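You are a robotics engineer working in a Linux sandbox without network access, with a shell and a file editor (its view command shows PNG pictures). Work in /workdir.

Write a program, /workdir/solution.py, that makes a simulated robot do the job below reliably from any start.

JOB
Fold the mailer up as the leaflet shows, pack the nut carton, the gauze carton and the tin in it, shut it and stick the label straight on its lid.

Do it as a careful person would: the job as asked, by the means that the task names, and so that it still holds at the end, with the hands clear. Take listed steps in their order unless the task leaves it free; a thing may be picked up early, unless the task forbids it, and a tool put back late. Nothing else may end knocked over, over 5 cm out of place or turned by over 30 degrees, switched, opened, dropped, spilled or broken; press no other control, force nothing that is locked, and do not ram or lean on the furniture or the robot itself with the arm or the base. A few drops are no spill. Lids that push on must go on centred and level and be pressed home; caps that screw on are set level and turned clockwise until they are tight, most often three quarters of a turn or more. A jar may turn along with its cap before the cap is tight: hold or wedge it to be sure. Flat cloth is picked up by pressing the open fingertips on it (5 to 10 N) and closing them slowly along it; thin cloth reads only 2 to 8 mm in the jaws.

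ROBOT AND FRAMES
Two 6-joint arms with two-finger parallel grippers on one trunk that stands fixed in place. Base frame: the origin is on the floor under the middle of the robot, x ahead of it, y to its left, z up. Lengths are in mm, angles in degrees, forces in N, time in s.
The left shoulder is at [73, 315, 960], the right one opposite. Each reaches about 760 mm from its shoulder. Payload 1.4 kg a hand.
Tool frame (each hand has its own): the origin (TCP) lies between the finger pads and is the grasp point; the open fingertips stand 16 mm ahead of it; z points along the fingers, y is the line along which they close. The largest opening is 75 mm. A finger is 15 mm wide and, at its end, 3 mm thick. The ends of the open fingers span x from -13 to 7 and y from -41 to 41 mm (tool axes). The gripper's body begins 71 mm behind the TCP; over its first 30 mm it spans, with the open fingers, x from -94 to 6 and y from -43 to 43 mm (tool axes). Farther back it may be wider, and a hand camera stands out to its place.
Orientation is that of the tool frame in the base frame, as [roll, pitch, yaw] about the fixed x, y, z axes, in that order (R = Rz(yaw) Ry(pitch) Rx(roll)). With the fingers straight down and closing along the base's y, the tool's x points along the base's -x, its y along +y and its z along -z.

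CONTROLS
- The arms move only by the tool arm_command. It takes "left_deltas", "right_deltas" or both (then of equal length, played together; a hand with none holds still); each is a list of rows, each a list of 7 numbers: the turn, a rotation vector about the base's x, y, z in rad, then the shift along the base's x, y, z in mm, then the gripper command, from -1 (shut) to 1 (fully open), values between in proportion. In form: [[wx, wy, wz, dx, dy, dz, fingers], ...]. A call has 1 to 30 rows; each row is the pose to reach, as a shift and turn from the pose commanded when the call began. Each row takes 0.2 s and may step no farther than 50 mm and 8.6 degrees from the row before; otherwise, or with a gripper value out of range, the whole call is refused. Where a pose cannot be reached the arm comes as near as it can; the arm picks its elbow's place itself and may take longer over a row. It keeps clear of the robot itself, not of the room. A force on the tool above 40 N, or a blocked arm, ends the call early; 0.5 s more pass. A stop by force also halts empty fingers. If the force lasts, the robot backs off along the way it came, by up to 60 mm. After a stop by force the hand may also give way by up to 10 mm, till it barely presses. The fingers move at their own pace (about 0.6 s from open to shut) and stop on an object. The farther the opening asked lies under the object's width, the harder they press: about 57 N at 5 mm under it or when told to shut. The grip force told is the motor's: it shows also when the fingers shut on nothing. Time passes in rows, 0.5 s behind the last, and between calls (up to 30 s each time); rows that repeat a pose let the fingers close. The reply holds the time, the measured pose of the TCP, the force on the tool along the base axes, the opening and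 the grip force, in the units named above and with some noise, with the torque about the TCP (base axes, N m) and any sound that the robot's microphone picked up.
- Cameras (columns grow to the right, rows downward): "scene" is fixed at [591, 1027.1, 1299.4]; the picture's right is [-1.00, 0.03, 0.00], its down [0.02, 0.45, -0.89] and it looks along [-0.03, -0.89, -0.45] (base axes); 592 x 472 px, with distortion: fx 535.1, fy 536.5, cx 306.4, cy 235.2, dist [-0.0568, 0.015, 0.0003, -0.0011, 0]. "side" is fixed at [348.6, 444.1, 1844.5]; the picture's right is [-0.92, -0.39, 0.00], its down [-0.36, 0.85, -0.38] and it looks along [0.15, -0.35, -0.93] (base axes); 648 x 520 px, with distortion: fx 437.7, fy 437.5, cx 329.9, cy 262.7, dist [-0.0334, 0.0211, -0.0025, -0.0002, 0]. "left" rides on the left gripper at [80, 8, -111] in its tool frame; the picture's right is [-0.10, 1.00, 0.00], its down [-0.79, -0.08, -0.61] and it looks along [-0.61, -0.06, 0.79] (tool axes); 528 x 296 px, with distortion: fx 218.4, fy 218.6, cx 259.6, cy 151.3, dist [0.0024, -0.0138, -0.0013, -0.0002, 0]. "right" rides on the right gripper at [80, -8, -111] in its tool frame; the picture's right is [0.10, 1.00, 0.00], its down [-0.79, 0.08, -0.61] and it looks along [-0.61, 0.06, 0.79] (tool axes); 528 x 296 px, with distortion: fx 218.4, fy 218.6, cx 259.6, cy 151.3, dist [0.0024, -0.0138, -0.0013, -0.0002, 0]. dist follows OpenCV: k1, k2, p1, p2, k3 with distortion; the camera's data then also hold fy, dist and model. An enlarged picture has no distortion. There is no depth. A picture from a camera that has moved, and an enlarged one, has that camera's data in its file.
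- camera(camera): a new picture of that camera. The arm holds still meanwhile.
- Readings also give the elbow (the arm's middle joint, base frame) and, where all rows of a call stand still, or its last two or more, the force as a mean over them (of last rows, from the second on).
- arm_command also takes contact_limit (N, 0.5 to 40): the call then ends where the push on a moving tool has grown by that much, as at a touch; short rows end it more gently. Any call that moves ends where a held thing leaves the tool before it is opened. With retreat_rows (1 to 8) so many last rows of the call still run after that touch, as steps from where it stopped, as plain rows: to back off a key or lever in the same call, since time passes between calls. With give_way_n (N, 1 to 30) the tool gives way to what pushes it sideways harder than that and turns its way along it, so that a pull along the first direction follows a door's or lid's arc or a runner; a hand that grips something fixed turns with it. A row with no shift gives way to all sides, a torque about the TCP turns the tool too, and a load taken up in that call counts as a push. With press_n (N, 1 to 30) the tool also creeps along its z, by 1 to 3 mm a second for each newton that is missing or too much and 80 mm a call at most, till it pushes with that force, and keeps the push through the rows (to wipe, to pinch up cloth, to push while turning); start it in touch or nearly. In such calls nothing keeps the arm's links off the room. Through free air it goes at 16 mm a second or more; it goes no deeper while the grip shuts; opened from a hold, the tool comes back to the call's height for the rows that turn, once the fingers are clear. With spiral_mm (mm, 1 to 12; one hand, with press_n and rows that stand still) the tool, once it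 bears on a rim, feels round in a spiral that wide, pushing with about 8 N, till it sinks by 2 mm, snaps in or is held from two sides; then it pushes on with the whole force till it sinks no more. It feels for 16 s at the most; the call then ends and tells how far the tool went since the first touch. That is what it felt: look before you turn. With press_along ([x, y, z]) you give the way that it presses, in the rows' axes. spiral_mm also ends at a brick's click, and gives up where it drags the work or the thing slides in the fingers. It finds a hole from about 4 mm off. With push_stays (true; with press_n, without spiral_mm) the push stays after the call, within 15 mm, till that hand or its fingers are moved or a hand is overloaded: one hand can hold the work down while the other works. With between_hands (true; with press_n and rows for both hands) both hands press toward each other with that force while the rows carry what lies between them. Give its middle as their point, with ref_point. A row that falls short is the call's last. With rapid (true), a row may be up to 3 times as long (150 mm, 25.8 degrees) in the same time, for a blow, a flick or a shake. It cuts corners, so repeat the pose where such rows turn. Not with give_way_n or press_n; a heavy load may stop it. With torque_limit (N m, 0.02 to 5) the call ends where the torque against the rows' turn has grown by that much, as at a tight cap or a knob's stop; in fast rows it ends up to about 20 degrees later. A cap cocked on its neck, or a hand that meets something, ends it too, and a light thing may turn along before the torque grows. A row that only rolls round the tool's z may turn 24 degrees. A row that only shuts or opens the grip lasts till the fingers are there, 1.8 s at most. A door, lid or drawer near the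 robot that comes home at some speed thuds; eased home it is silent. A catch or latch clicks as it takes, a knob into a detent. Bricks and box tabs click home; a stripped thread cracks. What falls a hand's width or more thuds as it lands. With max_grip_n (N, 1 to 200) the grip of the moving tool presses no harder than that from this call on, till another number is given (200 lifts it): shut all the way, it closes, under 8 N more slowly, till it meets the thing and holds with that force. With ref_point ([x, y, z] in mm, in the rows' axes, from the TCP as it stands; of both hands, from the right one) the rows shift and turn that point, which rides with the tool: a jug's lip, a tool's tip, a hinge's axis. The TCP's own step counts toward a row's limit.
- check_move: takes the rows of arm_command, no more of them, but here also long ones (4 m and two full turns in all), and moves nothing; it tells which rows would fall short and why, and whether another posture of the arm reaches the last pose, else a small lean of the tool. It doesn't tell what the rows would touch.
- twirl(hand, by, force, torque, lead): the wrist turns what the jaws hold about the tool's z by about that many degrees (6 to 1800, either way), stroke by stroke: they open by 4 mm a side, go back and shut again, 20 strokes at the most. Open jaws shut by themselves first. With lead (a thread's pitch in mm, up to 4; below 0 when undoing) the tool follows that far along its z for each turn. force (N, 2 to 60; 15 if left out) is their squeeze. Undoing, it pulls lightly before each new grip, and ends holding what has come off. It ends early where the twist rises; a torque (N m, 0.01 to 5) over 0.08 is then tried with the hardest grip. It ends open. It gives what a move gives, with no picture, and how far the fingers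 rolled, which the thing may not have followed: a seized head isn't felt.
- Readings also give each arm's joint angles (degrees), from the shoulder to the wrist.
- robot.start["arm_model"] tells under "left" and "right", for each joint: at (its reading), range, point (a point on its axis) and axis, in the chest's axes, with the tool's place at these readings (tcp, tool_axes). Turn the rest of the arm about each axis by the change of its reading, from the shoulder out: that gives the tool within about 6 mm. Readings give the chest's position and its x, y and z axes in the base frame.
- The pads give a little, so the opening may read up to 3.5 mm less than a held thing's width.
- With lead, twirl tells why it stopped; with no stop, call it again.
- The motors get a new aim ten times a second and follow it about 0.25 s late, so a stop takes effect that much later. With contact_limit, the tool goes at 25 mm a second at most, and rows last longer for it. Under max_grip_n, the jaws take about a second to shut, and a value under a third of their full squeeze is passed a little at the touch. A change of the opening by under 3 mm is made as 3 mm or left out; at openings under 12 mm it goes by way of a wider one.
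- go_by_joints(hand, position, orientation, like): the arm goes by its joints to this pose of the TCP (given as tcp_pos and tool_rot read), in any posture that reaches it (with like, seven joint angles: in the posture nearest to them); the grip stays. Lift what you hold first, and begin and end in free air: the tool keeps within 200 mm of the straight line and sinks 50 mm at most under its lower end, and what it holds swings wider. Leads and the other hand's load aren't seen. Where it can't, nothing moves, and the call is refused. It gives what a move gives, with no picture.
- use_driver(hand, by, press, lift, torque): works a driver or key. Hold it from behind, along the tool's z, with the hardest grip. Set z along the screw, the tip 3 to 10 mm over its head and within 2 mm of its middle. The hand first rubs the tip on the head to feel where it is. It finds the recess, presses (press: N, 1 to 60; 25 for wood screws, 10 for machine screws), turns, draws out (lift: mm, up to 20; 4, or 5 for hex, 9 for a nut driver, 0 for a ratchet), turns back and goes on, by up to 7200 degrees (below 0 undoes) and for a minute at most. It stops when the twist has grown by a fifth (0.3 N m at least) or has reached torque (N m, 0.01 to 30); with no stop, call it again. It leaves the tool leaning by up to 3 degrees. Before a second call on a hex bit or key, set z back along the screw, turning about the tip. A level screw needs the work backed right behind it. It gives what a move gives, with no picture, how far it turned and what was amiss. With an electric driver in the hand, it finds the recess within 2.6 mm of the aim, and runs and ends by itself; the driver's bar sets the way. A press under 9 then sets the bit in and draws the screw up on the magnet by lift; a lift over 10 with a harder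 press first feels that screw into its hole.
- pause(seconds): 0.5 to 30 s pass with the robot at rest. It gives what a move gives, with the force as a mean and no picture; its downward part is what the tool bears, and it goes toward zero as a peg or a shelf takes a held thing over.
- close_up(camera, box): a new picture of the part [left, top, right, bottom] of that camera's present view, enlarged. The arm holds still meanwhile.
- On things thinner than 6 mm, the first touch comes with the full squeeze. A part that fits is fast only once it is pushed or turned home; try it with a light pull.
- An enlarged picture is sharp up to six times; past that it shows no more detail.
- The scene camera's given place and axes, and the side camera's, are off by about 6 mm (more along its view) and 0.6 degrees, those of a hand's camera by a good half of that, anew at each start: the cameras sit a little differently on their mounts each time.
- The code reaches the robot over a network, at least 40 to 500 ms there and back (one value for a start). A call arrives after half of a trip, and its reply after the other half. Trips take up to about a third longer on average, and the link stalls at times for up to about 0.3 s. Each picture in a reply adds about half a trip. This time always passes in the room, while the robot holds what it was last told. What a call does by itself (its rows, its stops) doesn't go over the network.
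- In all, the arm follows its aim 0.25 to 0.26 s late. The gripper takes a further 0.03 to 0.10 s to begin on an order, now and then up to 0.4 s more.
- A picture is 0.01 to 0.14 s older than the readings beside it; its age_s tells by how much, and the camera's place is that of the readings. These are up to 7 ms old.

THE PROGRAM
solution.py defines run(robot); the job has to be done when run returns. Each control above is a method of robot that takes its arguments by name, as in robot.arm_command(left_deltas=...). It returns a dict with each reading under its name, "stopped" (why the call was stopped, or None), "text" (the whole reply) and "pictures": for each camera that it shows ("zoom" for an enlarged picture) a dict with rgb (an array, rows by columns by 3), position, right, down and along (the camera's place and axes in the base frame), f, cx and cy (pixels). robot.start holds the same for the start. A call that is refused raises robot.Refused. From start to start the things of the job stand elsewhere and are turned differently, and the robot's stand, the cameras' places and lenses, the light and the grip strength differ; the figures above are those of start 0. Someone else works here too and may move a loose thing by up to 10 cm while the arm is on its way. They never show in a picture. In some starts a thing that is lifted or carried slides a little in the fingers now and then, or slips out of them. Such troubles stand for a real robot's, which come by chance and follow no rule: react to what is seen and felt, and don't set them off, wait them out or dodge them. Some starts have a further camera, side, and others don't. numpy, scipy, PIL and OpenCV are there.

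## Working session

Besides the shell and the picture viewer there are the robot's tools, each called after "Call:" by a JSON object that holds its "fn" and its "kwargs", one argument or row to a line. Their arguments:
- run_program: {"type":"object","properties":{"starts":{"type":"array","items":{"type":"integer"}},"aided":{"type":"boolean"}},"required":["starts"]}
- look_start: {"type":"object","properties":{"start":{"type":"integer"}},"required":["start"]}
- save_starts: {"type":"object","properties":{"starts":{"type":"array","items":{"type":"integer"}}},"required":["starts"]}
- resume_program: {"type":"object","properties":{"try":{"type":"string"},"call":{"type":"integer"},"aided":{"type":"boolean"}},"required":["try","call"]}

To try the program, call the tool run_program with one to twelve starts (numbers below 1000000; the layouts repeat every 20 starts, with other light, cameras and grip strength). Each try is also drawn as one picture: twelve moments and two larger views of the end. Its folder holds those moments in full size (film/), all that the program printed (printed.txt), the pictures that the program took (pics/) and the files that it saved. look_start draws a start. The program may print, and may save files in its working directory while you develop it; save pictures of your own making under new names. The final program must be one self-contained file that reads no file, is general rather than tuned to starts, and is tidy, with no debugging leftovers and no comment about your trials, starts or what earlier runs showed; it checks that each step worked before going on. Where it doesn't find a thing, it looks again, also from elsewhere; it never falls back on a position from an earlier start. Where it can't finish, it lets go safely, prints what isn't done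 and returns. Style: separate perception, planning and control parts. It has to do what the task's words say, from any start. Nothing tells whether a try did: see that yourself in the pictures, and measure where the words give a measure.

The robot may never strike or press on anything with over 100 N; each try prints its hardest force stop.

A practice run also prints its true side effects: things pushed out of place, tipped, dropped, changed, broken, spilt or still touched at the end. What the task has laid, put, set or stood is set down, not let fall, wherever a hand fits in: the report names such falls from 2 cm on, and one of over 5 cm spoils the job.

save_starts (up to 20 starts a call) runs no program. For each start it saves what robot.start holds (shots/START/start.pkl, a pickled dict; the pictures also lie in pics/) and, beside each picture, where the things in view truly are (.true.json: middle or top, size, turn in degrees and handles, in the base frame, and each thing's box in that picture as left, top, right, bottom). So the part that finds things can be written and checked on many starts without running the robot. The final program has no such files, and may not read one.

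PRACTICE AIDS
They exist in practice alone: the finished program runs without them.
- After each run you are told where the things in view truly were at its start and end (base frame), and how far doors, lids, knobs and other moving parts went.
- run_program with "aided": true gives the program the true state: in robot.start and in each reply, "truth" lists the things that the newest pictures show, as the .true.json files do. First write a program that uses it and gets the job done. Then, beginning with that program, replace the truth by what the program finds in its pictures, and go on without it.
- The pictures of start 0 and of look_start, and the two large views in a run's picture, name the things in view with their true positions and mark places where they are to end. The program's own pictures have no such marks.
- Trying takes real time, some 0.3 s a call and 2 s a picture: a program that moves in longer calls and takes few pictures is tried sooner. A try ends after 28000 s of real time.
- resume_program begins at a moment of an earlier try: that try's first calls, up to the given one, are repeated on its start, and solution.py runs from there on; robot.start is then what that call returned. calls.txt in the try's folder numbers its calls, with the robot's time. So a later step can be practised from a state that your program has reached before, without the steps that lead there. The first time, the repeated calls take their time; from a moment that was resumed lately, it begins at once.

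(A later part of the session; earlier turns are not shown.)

```bash
cd /workdir && wc -l src/*.py && cat mk.sh fk.sh hd.sh && cat /tmp/e.py
```

```text
  188 src/ctl.py
   99 src/dev.py
   60 src/exp.py
  119 src/geo.py
  108 src/job.py
  138 src/model.py
  321 src/plan.py
  355 src/world.py
 1388 total
#!/bin/bash
# usage: mk.sh [run_dir checkpoint] < experiment   -> solution.py ; prints the call number to resume from
cd /workdir
cat src/geo.py src/model.py src/world.py $(ls src/see.py src/plan.py 2>/dev/null) src/ctl.py $(ls src/job.py 2>/dev/null) src/dev.py > lib.py
cp lib.py solution.py
if [ -n "$1" ]; then python3 - "$1" "$2" <<'PY'
import sys,glob,zlib,base64
d=glob.glob(f'runs/{sys.argv[1]}*')[0]
f=sorted(glob.glob(f'{d}/ck_{sys.argv[2]}_*.pkl'))[0];t=float(f.split('_')[-1][:-4])
L=[l.split() for l in open(d+'/calls.txt') if 'pause' in l]
print('resume',d.split('/')[1],'call',min(L,key=lambda l:abs(float(l[1])-t))[:2],t)
open('solution.py','a').write(f"\nCK='{base64.b64encode(zlib.compress(open(f,'rb').read())).decode()}'\n")
PY
fi
cat >> solution.py
#!/bin/bash
cd /workdir; OMP_NUM_THREADS=1 python3 fake.py 2>&1 | grep -v '^ *[~^]' | awk '/^  File/{f=$0;getline;l=$0;next} {if(l!=""){print f;print l;l=""} print}'
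#!/bin/bash
# the part of the newest run's prints that the tool reply cuts off
f=$(ls -d /workdir/runs/* | tail -1)/printed.txt; head -c -2400 $f
@guarded
def run(robot):
    w,r=restore(robot,CK);j=DevJob(r);G=w.ground[:3,:3];j.table_edge=245
    j.planner.things['feeder']=apply(flat_frame(522,-309,-72),filled(_block(-60,60,-85,60,0,76),12))
    def place():
        if abs(w.x[0]-385)>8 or abs(w.x[5]+88)>2: j.drag([blend(w.ground,flat_frame(385,0,-88),s) for s in np.linspace(0,1,5)]);j.look()
    for N in (9,11,7):
        place();j.pry('left','front','front',(-22,-123.9),(.1,1),N,[(0,-8,5),(1,10,5),(1,0,15)],55);j.look()
        if w.folds['front']>8: break
    place();j.pry('left','back','wingL',(-105,211.3),(.335,-.942),6,[(0,-25,5),(.5,0,5)],40);j.look()
    r.checkpoint('pried')
    G=w.ground[:3,:3]
    j.sweep('left','back','wingL',(-110,209.5),(.335,-.942),14,150,fan(facing(G@(.1,-.3,-1),G@(.335,-.942,0)),range(-24,25,8),range(-60,61,10),(-20,0,20),(2,.3,.3)),[(0,130,0),(.3,150,0),(.3,195,0)]);j.look();r.snap()
    G=w.ground[:3,:3]
    j.sweep('left','front','front',(-25,-123.9),(0,1),14,150,fan(facing(G@(0,.5,-1),G[:,1]),range(-16,17,8),range(-40,41,10),(-45,0,45,90),(2,.3,.1)),[(0,150,0),(.3,190,0)]);j.look();r.snap()
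    r.checkpoint('walls')
```

```bash
cd /workdir && cat src/geo.py src/model.py
```

```text
from functools import lru_cache
from itertools import product

import cv2
import numpy as np
from scipy.optimize import nnls
from scipy.spatial import ConvexHull
from scipy.spatial.transform import Rotation

TABLE = 740.0
UP = np.array([0.0, 0.0, 1.0])


def vec(*v):
    return np.array(v, float)


def unit(v):
    v = np.asarray(v, float)
    return v / np.linalg.norm(v)


def rot(axis, degrees):
    return cv2.Rodrigues(unit(axis) * np.radians(degrees))[0]


def rot_of(rotvec):
    return cv2.Rodrigues(np.asarray(rotvec, float))[0]


def rotvec_of(R):
    return Rotation.from_matrix(R).as_rotvec()


def frame(R=None, p=None):
    T = np.eye(4)
    if R is not None:
        T[:3, :3] = R
    if p is not None:
        T[:3, 3] = p
    return T


def inverse(T):
    return frame(T[:3, :3].T, -T[:3, :3].T @ T[:3, 3])


def apply(T, points):
    return np.asarray(points, float) @ T[:3, :3].T + T[:3, 3]


def flat_frame(x, y, yaw, z=TABLE):
    return frame(rot(UP, yaw), (x, y, z))


def yaw_of(T):
    return np.degrees(np.arctan2(T[1, 0], T[0, 0]))


def wrap(a, period=360.0):
    return (a + period / 2) % period - period / 2


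def blend(A, B, s):
    return frame(rot_of(s * rotvec_of(B[:3, :3] @ A[:3, :3].T)) @ A[:3, :3], (1 - s) * A[:3, 3] + s * B[:3, 3])


def apart(A, B):
    """Distance (mm) and angle (degrees) between two poses."""
    return (np.linalg.norm(A[:3, 3] - B[:3, 3]),
            np.degrees(np.linalg.norm(rotvec_of(B[:3, :3] @ A[:3, :3].T))))


def aim(z, x):
    """Tool orientation with the fingers along z and the camera's side towards x."""
    z = unit(z)
    y = unit(np.cross(z, x))
    return np.column_stack([np.cross(y, z), y, z])


BASE = {'left': vec(60, 300, 960), 'right': vec(60, -300, 960)}
SIDE = {'left': 1.0, 'right': -1.0}
LIMITS = np.array([[-148, 173], [-88, 118], [2, 175], [-88, 88], [2, 178], [-118, 118]], float)
UPPER, FORE, FORE_BEND, WRIST = 264.0, np.hypot(245, 60), np.arctan2(60, 245), 74.0
WRIST_IN_TOOL = vec(-44, 0, -166.3)


def joints_for(hand, T):
    """Joint angles (degrees) that put the tool at T, or None out of reach."""
    w = apply(T, WRIST_IN_TOOL) - BASE[hand]
    swing = np.arctan2(w[1], w[0])
    c, s = np.cos(swing), np.sin(swing)
    R = np.array([[c, s, 0], [-s, c, 0], [0, 0, 1]]) @ T[:3, :3]
    pitch = np.arctan2(-R[2, 2], R[0, 2])
    yaw = np.arcsin(np.clip(R[1, 2], -1, 1))
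    roll = np.arctan2(R[1, 0], R[1, 1])
    r = np.hypot(w[0], w[1]) - 20 - WRIST * np.cos(pitch)
    z = w[2] + WRIST * np.sin(pitch)
    bend = (r * r + z * z - UPPER ** 2 - FORE ** 2) / (2 * UPPER * FORE)
    if abs(bend) > 1:
        return None
    bend = np.arccos(bend)
    q2 = np.arctan2(r, z) - np.arctan2(FORE * np.sin(bend), UPPER + FORE * np.cos(bend))
    q3 = bend + FORE_BEND
    q4 = pitch - q2 - (q3 - np.pi / 2)
    k = SIDE[hand]
    return np.degrees([-k * swing, q2, q3, q4, np.pi / 2 + k * yaw, -k * roll])


def link_frames(hand, q):
    """Frames after each of the six joints, then the tool's."""
    k = SIDE[hand]
    steps = [(BASE[hand], UP, -k * q[0]), ((20, 0, 0), (0, 1, 0), q[1]), ((0, 0, UPPER), (0, 1, 0), q[2] - 90),
             ((245, 0, 60), (0, 1, 0), q[3]), ((WRIST, 0, 0), UP, k * (q[4] - 90)), ((0, 0, 0), (1, 0, 0), -k * q[5])]
    T, out = np.eye(4), []
    for p, axis, angle in steps:
        T = T @ frame(rot(axis, angle), p)
        out.append(T)
    return out + [T @ frame(rot((0, 1, 0), 90), (166.3, 0, -44))]


CARD = 3.0


def _mirrored(half):
    return half + [(-x, y) for x, y in half[::-1]]


def _panels():
    """name: (parent, point on the crease, direction in which the panel leaves it, outline, indices of creased edges)."""
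    ear = [(85, 56.8), (129.7, 56.8), (133.6, 60.7), (133.6, 106.2), (108.9, 120.3), (85, 122)]
    panels = {
        'base': (None, (0, 0), (1, 0), _mirrored([(88.3, -54.1), (88.3, 54.1)]), (0, 1, 2, 3)),
        'front': ('base', (0, -54.1), (0, -1), _mirrored([(1e-3, -113), (5.4, -114.5), (9.4, -118.5), (10.9, -123.9),
                                                          (85, -123.9), (85, -54.1)]), (4, 5, 6)),
        'back': ('base', (0, 54.1), (0, 1), _mirrored([(85, 54.1), (85, 125.2)]), (0, 1, 2, 3)),
        'lid': ('back', (0, 125.2), (0, 1), _mirrored([(77, 125.2), (77, 229)]), (0, 1, 2, 3)),
        'tuck': ('lid', (0, 229), (0, 1), _mirrored([(71.9, 229), (71.9, 270.6), (70.3, 278.6), (65.5, 286),
                                                     (58.4, 290.7), (50.2, 292.4)]), (11,)),
    }
    for tag, k in (('L', -1), ('R', 1)):
        sided = {
            'front_ear': ('front', 85, [(x, -y) for x, y in ear], (5,)),
            'back_ear': ('back', 85, ear, (5,)),
            'outer': ('base', 88.3, [(88.3, -55), (159.2, -55), (159.2, 55), (88.3, 55)], (1, 3)),
            'top': ('outer' + tag, 159.2, [(159.2, -51), (166.1, -51), (166.1, 51), (159.2, 51)], (1, 3)),
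            'inner': ('top' + tag, 166.1, [(166.1, -51), (233, -47.9), (233, -38.5), (235.8, -37), (235.8, -19),
                                           (233, -17.5), (233, 17.5), (235.8, 19), (235.8, 37), (233, 38.5),
                                           (233, 47.9), (166.1, 51)], (11,)),
            'wing': ('lid', 77, [(77, 126.8), (86.5, 128), (96.8, 131.7), (107.2, 137.7), (117.3, 146.3),
                                 (127.5, 157.2), (137.7, 170.3), (137.7, 199.7), (77, 221.3)], (8,)),
        }
        for name, (parent, x0, outline, creased) in sided.items():
            panels[name + tag] = (parent, (k * x0, 0), (k, 0), [(k * x, y) for x, y in outline], creased)
    return panels


PANELS = _panels()
CREASES = [name for name in PANELS if name != 'base']


def panel_frames(base, folds):
    """For each panel, the frame that takes its points in the flat blank to where they are."""
    frames = {'base': base}
    for name in CREASES:
        parent, point, out = PANELS[name][:3]
        R = rot((out[1], -out[0], 0), folds.get(name, 0.0))
        pivot = vec(*point, CARD / 2)
        frames[name] = frames[parent] @ frame(R, pivot - R @ pivot)
    return frames


def crease_line(frames, crease):
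    """A point on a crease, and the axis about which its panel folds up."""
    F, (_, point, out) = frames[crease], PANELS[crease][:3]
    return apply(F, (*point, CARD / 2)), F[:3, :3] @ (out[1], -out[0], 0)


def _block(x0, x1, y0, y1, z0, z1):
    return np.array([(x, y, z) for x in (x0, x1) for y in (y0, y1) for z in (z0, z1)], float)


def hand_solids(hand, gap):
    """Convex pieces of a gripper (corner points, tool frame): fingers first, then body and camera."""
    sections = [(16, -3.5, 2), (-9, -21, 5.5), (-35, -45, 16), (-49, -62, 22), (-62, -93, 22)]
    solids = []
    for k in (-1, 1):
        rings = [[(x, k * (gap / 2 + y), z) for x in (back, 6.5) for y in (0, thick)] for z, back, thick in sections]
        solids += [np.array(a + b, float) for a, b in zip(rings, rings[1:])]
    wide = max(43, gap / 2 + 22)
    y = 8 * SIDE[hand]
    return solids + [_block(-94, 6.5, -wide, wide, -71, -60), _block(-88, 4, -43, 43, -90, -71),
                     _block(-94, -12, -32, 32, -200, -90), _block(-12, 80, y - 6, y + 6, -128, -116),
                     _block(74, 106, y - 13, y + 13, -138, -105)]


ARM_SOLIDS = [(1, _block(-35, 35, -38, 38, -35, 300)), (2, _block(-35, 280, -38, 38, 20, 95)),
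              (3, _block(-30, 105, -35, 35, -30, 100))]


def hand_camera_mount(hand):
    return MOUNTS[hand]


MOUNTS = {}


class View:
    """A picture with its camera; pose takes camera axes (right, down, along) to the base frame."""

    def __init__(self, picture, camera=None, postures=None):
        self.rgb, self.camera, self.postures = picture['rgb'], camera, postures
        u, _, vt = np.linalg.svd(np.column_stack([picture['right'], picture['down'], picture['along']]))
        self.pose = self.given = frame(u @ vt, picture['position'])
        if camera in BASE:
            self.mount = hand_camera_mount(camera)
        self.f = vec(picture['f'], picture.get('fy', picture['f']))
        self.centre = vec(picture['cx'], picture['cy'])
        self.dist = np.array(picture.get('dist', np.zeros(5)), float)
        self.size = vec(self.rgb.shape[1], self.rgb.shape[0])
        self.mask = np.zeros(self.rgb.shape[:2], np.uint8)
        log = np.log(cv2.GaussianBlur(self.rgb.astype(np.float32), (0, 0), 0.7) + 40)
        red = np.exp(log[..., 0])
        level = cv2.GaussianBlur(cv2.dilate(red, np.ones((9, 9))), (0, 0), 2)
        tint = cv2.GaussianBlur(log[..., 0] - log[..., 2], (0, 0), 0.7)
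        self.slope_x, self.slope_y = (np.dstack([cv2.Sobel(red, -1, *d, scale=1 / 8) / level,
                                                 cv2.Sobel(tint, -1, *d, scale=1 / 8)]) for d in ((1, 0), (0, 1)))
        self.card = np.clip((tint - 0.15) / 0.1, 0, 1)

    def project(self, points, pose=None):
        c = apply(inverse(self.pose if pose is None else pose), points)
        n = np.clip(c[..., :2] / np.maximum(c[..., 2:], 5.0), -20, 20)
        x, y = n[..., 0], n[..., 1]
        r2 = np.minimum(x * x + y * y, 2.2)
        k1, k2, p1, p2 = self.dist[:4]
        xs, ys = np.clip(x, -1.5, 1.5), np.clip(y, -1.5, 1.5)
        bent = np.stack([2 * p1 * xs * ys + p2 * (r2 + 2 * xs * xs), p1 * (r2 + 2 * ys * ys) + 2 * p2 * xs * ys], -1)
        return (n * (1 + k1 * r2 + k2 * r2 * r2)[..., None] + bent) * self.f + self.centre

    def rays(self, pixels):
        K = np.array([[self.f[0], 0, self.centre[0]], [0, self.f[1], self.centre[1]], [0, 0, 1]])
        n = cv2.undistortPoints(np.asarray(pixels, float).reshape(-1, 1, 2), K, self.dist)[:, 0]
        return np.column_stack([n, np.ones(len(n))]) @ self.pose[:3, :3].T

    def on_level(self, pixels, z):
        d = self.rays(pixels)
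        return self.pose[:3, 3] + d * ((z - self.pose[2, 3]) / np.minimum(d[:, 2], -1e-3))[:, None]

    def inside(self, pixels, border=2):
        return ((pixels >= border) & (pixels <= self.size - 1 - border)).all(-1)


def sample(image, pixels):
    p = np.asarray(pixels, np.float32)
    flat = p.reshape(-1, p.shape[-2] if p.ndim > 2 else 1, 2)
    out = cv2.remap(image, flat[..., 0], flat[..., 1], cv2.INTER_LINEAR, borderMode=cv2.BORDER_REPLICATE)
    return out.reshape(p.shape[:-1] + image.shape[2:])
```

```bash
cd /workdir && cat src/world.py
```

```text
HANDS = ('left', 'right')
TIP = vec(1.5, 0, 16)
TIP_CORNER = vec(6.0, 0, 15.7)
LINK_MASSES = ((1, 1.47, (0, 0, 130)), (2, 0.98, (120, 0, 54)), (3, 0.47, (60, 0, 55)), (4, 0.4, (0, 0, 0)),
               (5, 0.7, (70, 0, 0)))
MID_JOINTS = vec(35, 40, 85, 35, 90, 0)
STIFFNESS = vec(80, 80, 80, 10, 10, 10)


def small_move(p):
    """Pose from a rotation vector in degrees and a shift."""
    return frame(rot_of(np.radians(p[:3])), p[3:6])


def joint_axes(hand, frames):
    k = SIDE[hand]
    return np.array([-k * frames[0][:3, 2], frames[1][:3, 1], frames[2][:3, 1], frames[3][:3, 1],
                     k * frames[4][:3, 2], -k * frames[5][:3, 0]])


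def joint_levers(hand, frames, point):
    """How a point that rides on the tool moves with each joint (mm per radian)."""
    return np.cross(joint_axes(hand, frames), point - np.array([F[:3, 3] for F in frames[:6]]))


def strain(hand, q, push):
    """How far (degrees) the soft joints' aims have to lie beyond them for the fingertips to push with this force."""
    frames = link_frames(hand, q)
    return np.degrees(joint_levers(hand, frames, apply(frames[6], TIP)) @ push / 1000 / STIFFNESS)


def weight_torques(hand, q):
    frames, torque = link_frames(hand, q), np.zeros(6)
    for link, mass, centre in LINK_MASSES:
        torque[:link + 1] -= 9.81e-3 * mass * joint_levers(hand, frames, apply(frames[link], centre))[:link + 1, 2]
    return torque


class Posture:
    """What one arm reads: joint angles, the way each joint last moved, and the opening."""

    def __init__(self, hand, q, heading, gap):
        self.hand, self.q, self.heading, self.gap = hand, np.array(q, float), np.array(heading, float), gap
        self.weight = weight_torques(hand, self.q)

    def true_frames(self, p):
        """Link frames under the arm errors p: zero, gain, sag and play of the joints, the foot's seat, the wrist."""
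        q = self.q + p[0:6] + p[6:12] * (self.q - MID_JOINTS) / 100 + p[12:18] * self.weight - p[18:24] * self.heading
        foot = frame(p=BASE[self.hand])
        seat = foot @ small_move(p[24:30]) @ inverse(foot)
        frames = [seat @ F for F in link_frames(self.hand, q)]
        stretch = p[36] * frames[1][:3, 2] + p[37] * frames[2][:3, 0] + p[38] * frames[3][:3, 0] + \
            p[39] * frames[2][:3, 1] + frames[6][:3, :3] @ p[40:43]
        frames[6][:3, 3] += stretch
        return frames


ARM_MEAN = np.r_[np.zeros(12), 0, .03, .2, .3, .2, 0, .18, .08, .05, .03, .12, .05, np.zeros(19)]
ARM_SPREAD = np.r_[1, 1, 1, 1.8, 1.8, 2.5, [1.0] * 6, 0, .08, .15, .4, .6, 0, [.06] * 6, .3, .3, .1, 1.5, 1.5, 1.5,
                   .4, .4, .4, 2.5, 2.5, 3.5, [.7] * 4, .3, .3, .5] + 1e-4


def _edge_samples():
    """Points along the cut edges: panel index, place in the flat blank, outward normal."""
    rows = []
    for index, (name, (_, _, _, outline, creased)) in enumerate(PANELS.items()):
        o = np.array(outline, float)
        turn = np.sign(cv2.contourArea(o.astype(np.float32), True))
        for i, (a, b) in enumerate(zip(o, np.roll(o, -1, 0))):
            length = np.linalg.norm(b - a)
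            if i in creased or length < 5 or (name.startswith('inner') and i in (3, 7)):
                continue
            n, t = int(length / 5) + 1, (b - a) / length
            rows += [(index, *(a + (b - a) * (j + .5) / n), turn * t[1], -turn * t[0]) for j in range(n)]
    rows += [(0, k * x, j * y, k * n, 0) for k in (-1, 1) for j in (-1, 1) for y in (21, 26, 31, 36)
             for x, n in ((78.7, 1), (83.4, -1))]
    rows = np.array(rows)
    return rows[:, 0].astype(int), rows[:, 1:3], rows[:, 3:5]


EDGE_PANEL, EDGE_POINT, EDGE_NORMAL = _edge_samples()
MAP_ORIGIN = vec(-340, -230)


def _outline_maps():
    """For each panel, the distance (mm, below zero within it) from its outline, on a millimetre grid."""
    maps = {}
    for name, panel in PANELS.items():
        mask = np.zeros((630, 680), np.uint8)
        cv2.fillPoly(mask, [np.round((np.array(panel[3]) - MAP_ORIGIN) * 16).astype(np.int32)], 1, shift=4)
        maps[name] = cv2.distanceTransform(1 - mask, cv2.DIST_L2, 5) - cv2.distanceTransform(mask, cv2.DIST_L2, 5)
    return maps


OUTLINE_MAPS = _outline_maps()


def off_outline(name, flat):
    cells = np.clip(np.round(flat[..., :2] - MAP_ORIGIN), 0, (679, 629)).astype(int)
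    return OUTLINE_MAPS[name][cells[..., 1], cells[..., 0]]


def carried_by(crease):
    """The panels that turn with a crease."""
    out = [crease]
    for name in CREASES:
        if PANELS[name][0] in out:
            out.append(name)
    return out


CARRIES = np.array([[name in carried_by(crease) for name in PANELS] for crease in CREASES])


class World:
    """Running estimate (a Kalman filter) of the mailer's place and folds and of the errors of arms and cameras."""

    def __init__(self):
        parts = [('place', np.zeros(6), [30, 30, .05, .02, .02, 10]), ('folds', np.zeros(16), np.full(16, .05))]
        parts += [(hand, ARM_MEAN, ARM_SPREAD) for hand in HANDS]
        parts += [(camera, np.zeros(6), [.6, .6, .6, 6, 6, 10]) for camera in ('scene', 'side')]
        self.at, n = {}, 0
        for name, mean, _ in parts:
            self.at[name] = np.arange(n, n + len(mean))
            n += len(mean)
        self.x = np.concatenate([p[1] for p in parts])
        self.cov = np.diag(np.concatenate([p[2] for p in parts]) ** 2.0)

    @property
    def base(self):
        x, y, z, rx, ry, yaw = self.x[:6]
        return flat_frame(x, y, yaw, TABLE + z) @ small_move([rx, ry, 0, 0, 0, 0])

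    @property
    def ground(self):
        """The mailer's frame, laid flat on the table."""
        return flat_frame(self.x[0], self.x[1], self.x[5])

    @property
    def folds(self):
        return dict(zip(CREASES, self.x[self.at['folds']]))

    def panels(self, **folds):
        return panel_frames(self.base, {**self.folds, **folds})

    def tool(self, posture):
        return posture.true_frames(self.x[self.at[posture.hand]])[-1]

    def _forget(self, index, value, spread):
        self.cov[index, :] = self.cov[:, index] = 0
        self.cov[index, index] = spread ** 2
        if value is not None:
            self.x[index] = value

    def expect(self, crease, angle=None, spread=10.0):
        self._forget(6 + CREASES.index(crease), angle, spread)

    def doubt(self, crease):
        i = 6 + CREASES.index(crease)
        return np.sqrt(self.cov[i, i])

    def may_have_slid(self, mm, degrees, to=None):
        if to is not None:
            self.x[[0, 1, 5]] = to[0, 3], to[1, 3], yaw_of(to)
        self.cov[[0, 1, 5], [0, 1, 5]] += vec(mm, mm, degrees) ** 2

    def camera_pose(self, view, p=None):
        p = self.x[self.at[view.camera]] if p is None else p
        if view.camera in HANDS:
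            return view.postures[view.camera].true_frames(p)[-1] @ view.mount @ small_move(p[30:36])
        return view.given @ small_move(p)

    def _camera_slopes(self, view):
        """How the camera moves in its own axes with each of its error terms."""
        p = self.x[self.at[view.camera]]
        back = inverse(self.camera_pose(view, p))
        steps = [back @ self.camera_pose(view, p + 1e-3 * e) for e in np.eye(len(p))]
        return np.array([np.r_[np.degrees([D[2, 1], D[0, 2], D[1, 0]]), D[:3, 3]] for D in steps]).T / 1e-3

    def robot_mask(self, view):
        """The pixels in which the robot's arms may stand."""
        mask = np.zeros(view.rgb.shape[:2], np.uint8)
        back = inverse(view.pose)
        for hand, posture in view.postures.items():
            frames = posture.true_frames(self.x[self.at[hand]])
            solids = [apply(frames[6], s) for s in hand_solids(hand, posture.gap)]
            if hand == view.camera:
                solids, slack = solids[:-2], 1.5
            else:
                solids += [apply(frames[link], s) for link, s in ARM_SOLIDS]
                slack = 4.0
            for solid in solids:
                depth = apply(back, solid)[:, 2]
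                if depth.max() > 20:
                    hull = cv2.convexHull(np.round(view.project(solid)).astype(np.int32))
                    cv2.fillConvexPoly(mask, hull, 1)
                    cv2.polylines(mask, [hull], True, 1, 1 + int(2 * slack * view.f[0] / max(depth.mean(), 60)))
        return mask

    def edges_in(self, view, frames, which=slice(None)):
        """The edge samples on the faces turned to the camera: points, pixels, normals in the picture,
        width of the dark cut face in pixels, and whether nothing hides them."""
        eye = view.pose[:3, 3]
        panel = EDGE_PANEL[which]
        F = np.array([frames[name] for name in PANELS])[panel]
        points = np.einsum('nij,nj->ni', F[:, :3, :2], EDGE_POINT[which]) + F[:, :3, 3]
        out = np.einsum('nij,nj->ni', F[:, :3, :2], EDGE_NORMAL[which])
        face = F[:, :3, 2]
        height = ((eye - points) * face).sum(1) - CARD / 2
        points = points + face * CARD * (height > 0)[:, None]
        face = face * np.sign(height)[:, None]
        pixels, ahead, beyond, under = view.project(np.array([points, points + np.cross(face, out), points + out,
                                                              points - CARD * face]))
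        along = ahead - pixels
        normals = np.column_stack([along[:, 1], -along[:, 0]]) / (np.linalg.norm(along, axis=1)[:, None] + 1e-9)
        normals *= np.sign(((beyond - pixels) * normals).sum(1))[:, None]
        distance = np.linalg.norm(eye - points, axis=1)
        seen = view.inside(pixels, 4) & ((points - eye) @ view.pose[:3, 2] > 25) & (np.abs(height) > 0.08 * distance)
        seen &= sample(view.mask, pixels) == 0
        for index, name in enumerate(PANELS):
            back = inverse(frames[name])
            p, e = apply(back, points), apply(back, eye)
            for level in (0.3, CARD - 0.3):
                t = (level - p[:, 2]) / (e[2] - p[:, 2] + 1e-9)
                hit = off_outline(name, p + t[:, None] * (e - p)) < 1.0
                seen &= ~(hit & (t * distance > 1.5) & (t < 1) & (panel != index))
        return points, pixels, normals, ((under - pixels) * normals).sum(1), seen

    def _slopes(self, view, frames, points, normals, panel):
        """How far each edge sample moves along its normal with the mailer's terms, and with the camera's pose."""
        here = view.project(points)
        pull = np.column_stack([((view.project(points + .01 * e) - here) * normals).sum(1) / .01 for e in np.eye(3)])
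        degree = np.pi / 180
        turn = np.cross(points - frames['base'][:3, 3], pull) * degree
        columns = [pull, turn @ frames['base'][:3, :2], turn[:, 2:]]
        for crease, carried in zip(CREASES, CARRIES):
            pivot, axis = crease_line(frames, crease)
            columns.append((np.cross(points - pivot, pull) @ axis * degree * carried[panel])[:, None])
        R = view.pose[:3, :3]
        return np.hstack(columns), -np.hstack([np.cross(points - view.pose[:3, 3], pull) @ R * degree, pull @ R])

    def observe(self, views, rounds=7):
        """Fit the model's edges to the pictures. Returns, for each panel, how many samples were found of how many
        should have been seen."""
        n = len(self.x)
        wobble = np.concatenate([[.08] * 3 + [.35] * 3 if v.camera in HANDS else [.004] * 3 + [.05] * 3 for v in views])
        prior = np.zeros((n + len(wobble),) * 2)
        prior[:n, :n], prior[n:, n:] = self.cov, np.diag(wobble ** 2)
        start = np.r_[self.x, np.zeros(len(wobble))]
        state, cov, firm = start.copy(), prior, np.linalg.inv(prior)
        slopes = [self._camera_slopes(v) for v in views]
        for step in range(rounds):
            frames, batches = self.panels(), []
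            counts = np.zeros((len(PANELS), 2), int)
            for k, view in enumerate(views):
                own = np.arange(n + 6 * k, n + 6 * k + 6)
                view.pose = self.camera_pose(view) @ small_move(state[own])
                if step % 3 == 0:
                    view.mask = self.robot_mask(view)
                points, pixels, normals, cut, seen = self.edges_in(view, frames)
                if not seen.any():
                    continue
                J = np.zeros((seen.sum(), len(state)))
                J[:, :22], J[:, own] = self._slopes(view, frames, points[seen], normals[seen], EDGE_PANEL[seen])
                J[:, self.at[view.camera]] = J[:, own] @ slopes[k]
                scale = view.f[0] / np.linalg.norm(points[seen] - view.pose[:3, 3], axis=1)
                noise = np.hypot(0.45, 0.4 * scale)
                unsure = np.sqrt(((J @ (prior * 0.2 ** step + (cov if step else 0))) * J).sum(1))
                window = np.hypot(unsure, noise)
                offset, found = find_edges(view, pixels[seen], normals[seen], cut[seen], window)
                np.add.at(counts, EDGE_PANEL[seen], np.column_stack([found & (np.abs(offset) < 2 * noise), found | True]))
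                batches.append((J[found], offset[found], noise[found], window[found]))
            if not batches:
                break
            J, offset, noise, window = (np.concatenate(b) for b in zip(*batches))
            change = np.zeros(len(state))
            for narrow in (2.0, 1.2, 0.8, 0.6):
                width = np.maximum(narrow * window, 1.5 * noise)
                weight = 1 / (1 + ((offset - J @ change) / width) ** 2) ** 2 / (noise ** 2 + (0.5 * window) ** 2)
                cov = np.linalg.inv(firm + J.T @ (J * weight[:, None]))
                change = cov @ (J.T @ (weight * offset) - firm @ (state - start))
            state += change
            self.x = state[:n].copy()
        self.cov = (cov[:n, :n] + cov[:n, :n].T) / 2
        return dict(zip(PANELS, counts))

    def observe_fingertips(self, view):
        """Find the hand camera's seat from where its picture shows the fingertips. Returns how many it found."""
        hand = view.camera
        gap, terms = view.postures[hand].gap, self.at[hand][30:36]
        corners = [TIP_CORNER + (0, y, 0) for y in ([0] if gap < 2 else [-gap / 2 - 1, gap / 2 + 1])]
        found = 0
        for corner in corners:
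            def pixel(p, point=corner):
                return view.project(point, view.mount @ small_move(p))
            here = pixel(self.x[terms])
            seen = find_fingertip(view, here, unit(here - pixel(self.x[terms], corner - (0, 0, 5))))
            if seen is None:
                continue
            H = np.zeros((2, len(self.x)))
            H[:, terms] = np.array([(pixel(self.x[terms] + .01 * e) - here) / .01 for e in np.eye(6)]).T
            S = H @ self.cov @ H.T + np.eye(2) * (view.f[0] / 800) ** 2
            if (seen - here) @ np.linalg.solve(S, seen - here) < 20:
                gain = self.cov @ H.T @ np.linalg.inv(S)
                self.x, self.cov = self.x + gain @ (seen - here), self.cov - gain @ S @ gain.T
                found += 1
        return found


def find_fingertip(view, guess, ahead):
    """The end of the dark finger that points along `ahead` near the pixel `guess`, against a light ground."""
    step = view.f[0] / 146 / 5
    across = vec(ahead[1], -ahead[0])
    a, b = np.mgrid[-60:61, -60:61] * step
    patch = sample(view.rgb, guess + a[..., None] * ahead + b[..., None] * across).astype(np.float32).mean(2)
    patch = cv2.GaussianBlur(patch, (0, 0), 0.8)
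    dark, light = np.percentile(patch, 3), np.percentile(patch, 60)
    count, labels = cv2.connectedComponents((patch < (dark + light) / 2).astype(np.uint8))
    roots = labels[0][labels[0] > 0]
    if light - dark < 30 or not len(roots):
        return None
    rows, columns = np.nonzero(labels == np.bincount(roots).argmax())
    end = rows > rows.max() - 8
    if rows.max() > 115 or np.ptp(columns[end]) > 35:
        return None
    return guess + ((rows.max() - 60) * ahead + (columns[end].mean() - 60) * across) * step


def edge_strength(view, pixels, normals, cut, offsets):
    """How much the picture looks like a card edge at these offsets along each sample's normal."""
    at = pixels[:, None] + normals[:, None] * offsets[..., None]
    along = np.column_stack([normals[:, 1], -normals[:, 0]])[:, None] * 1.5
    slope = sum(sample(view.slope_x, at + k * along) * normals[:, None, :1] +
                sample(view.slope_y, at + k * along) * normals[:, None, 1:] for k in (-1, 0, 1)) / 3
    darker, greyer = -slope[..., 0], np.maximum(-slope[..., 1], 0)
    strength = np.where((cut > 0.8)[:, None], np.maximum(darker, 0), np.maximum(darker, -0.6 * darker) + greyer)
    return strength * (view.inside(at) & (sample(view.mask, at) == 0))


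def find_edges(view, pixels, normals, cut, window):
    """For each sample, the offset of the likeliest edge within about three windows, and whether there is one."""
    reach = np.clip(3 * window, 2.5, 45)
    half = int(np.clip(reach.max(), 10, 45))
    offsets = reach[:, None] * np.linspace(-1, 1, 2 * half + 1)
    strength = edge_strength(view, pixels, normals, cut, offsets)
    card = sample(view.card, pixels[:, None] + normals[:, None] * (offsets - 2.5)[..., None])
    peak = (strength[:, 1:-1] >= strength[:, :-2]) & (strength[:, 1:-1] > strength[:, 2:])
    peak &= (strength[:, :-2] > 0) & (strength[:, 2:] > 0) & (strength[:, 1:-1] > 0.018)
    merit = (np.tanh(strength / 0.08) * (0.15 + card) * np.exp(-1.5 * (offsets / reach[:, None]) ** 2))[:, 1:-1] * peak
    rows, best = np.arange(len(pixels)), merit.argmax(1) + 1
    a, b, c = strength[rows, best - 1], strength[rows, best], strength[rows, best + 1]
    shift = 0.5 * (a - c) / np.minimum(a - 2 * b + c, -1e-9)
    return offsets[rows, best] + np.clip(shift, -1, 1) * reach / half, merit.max(1) > 0
```

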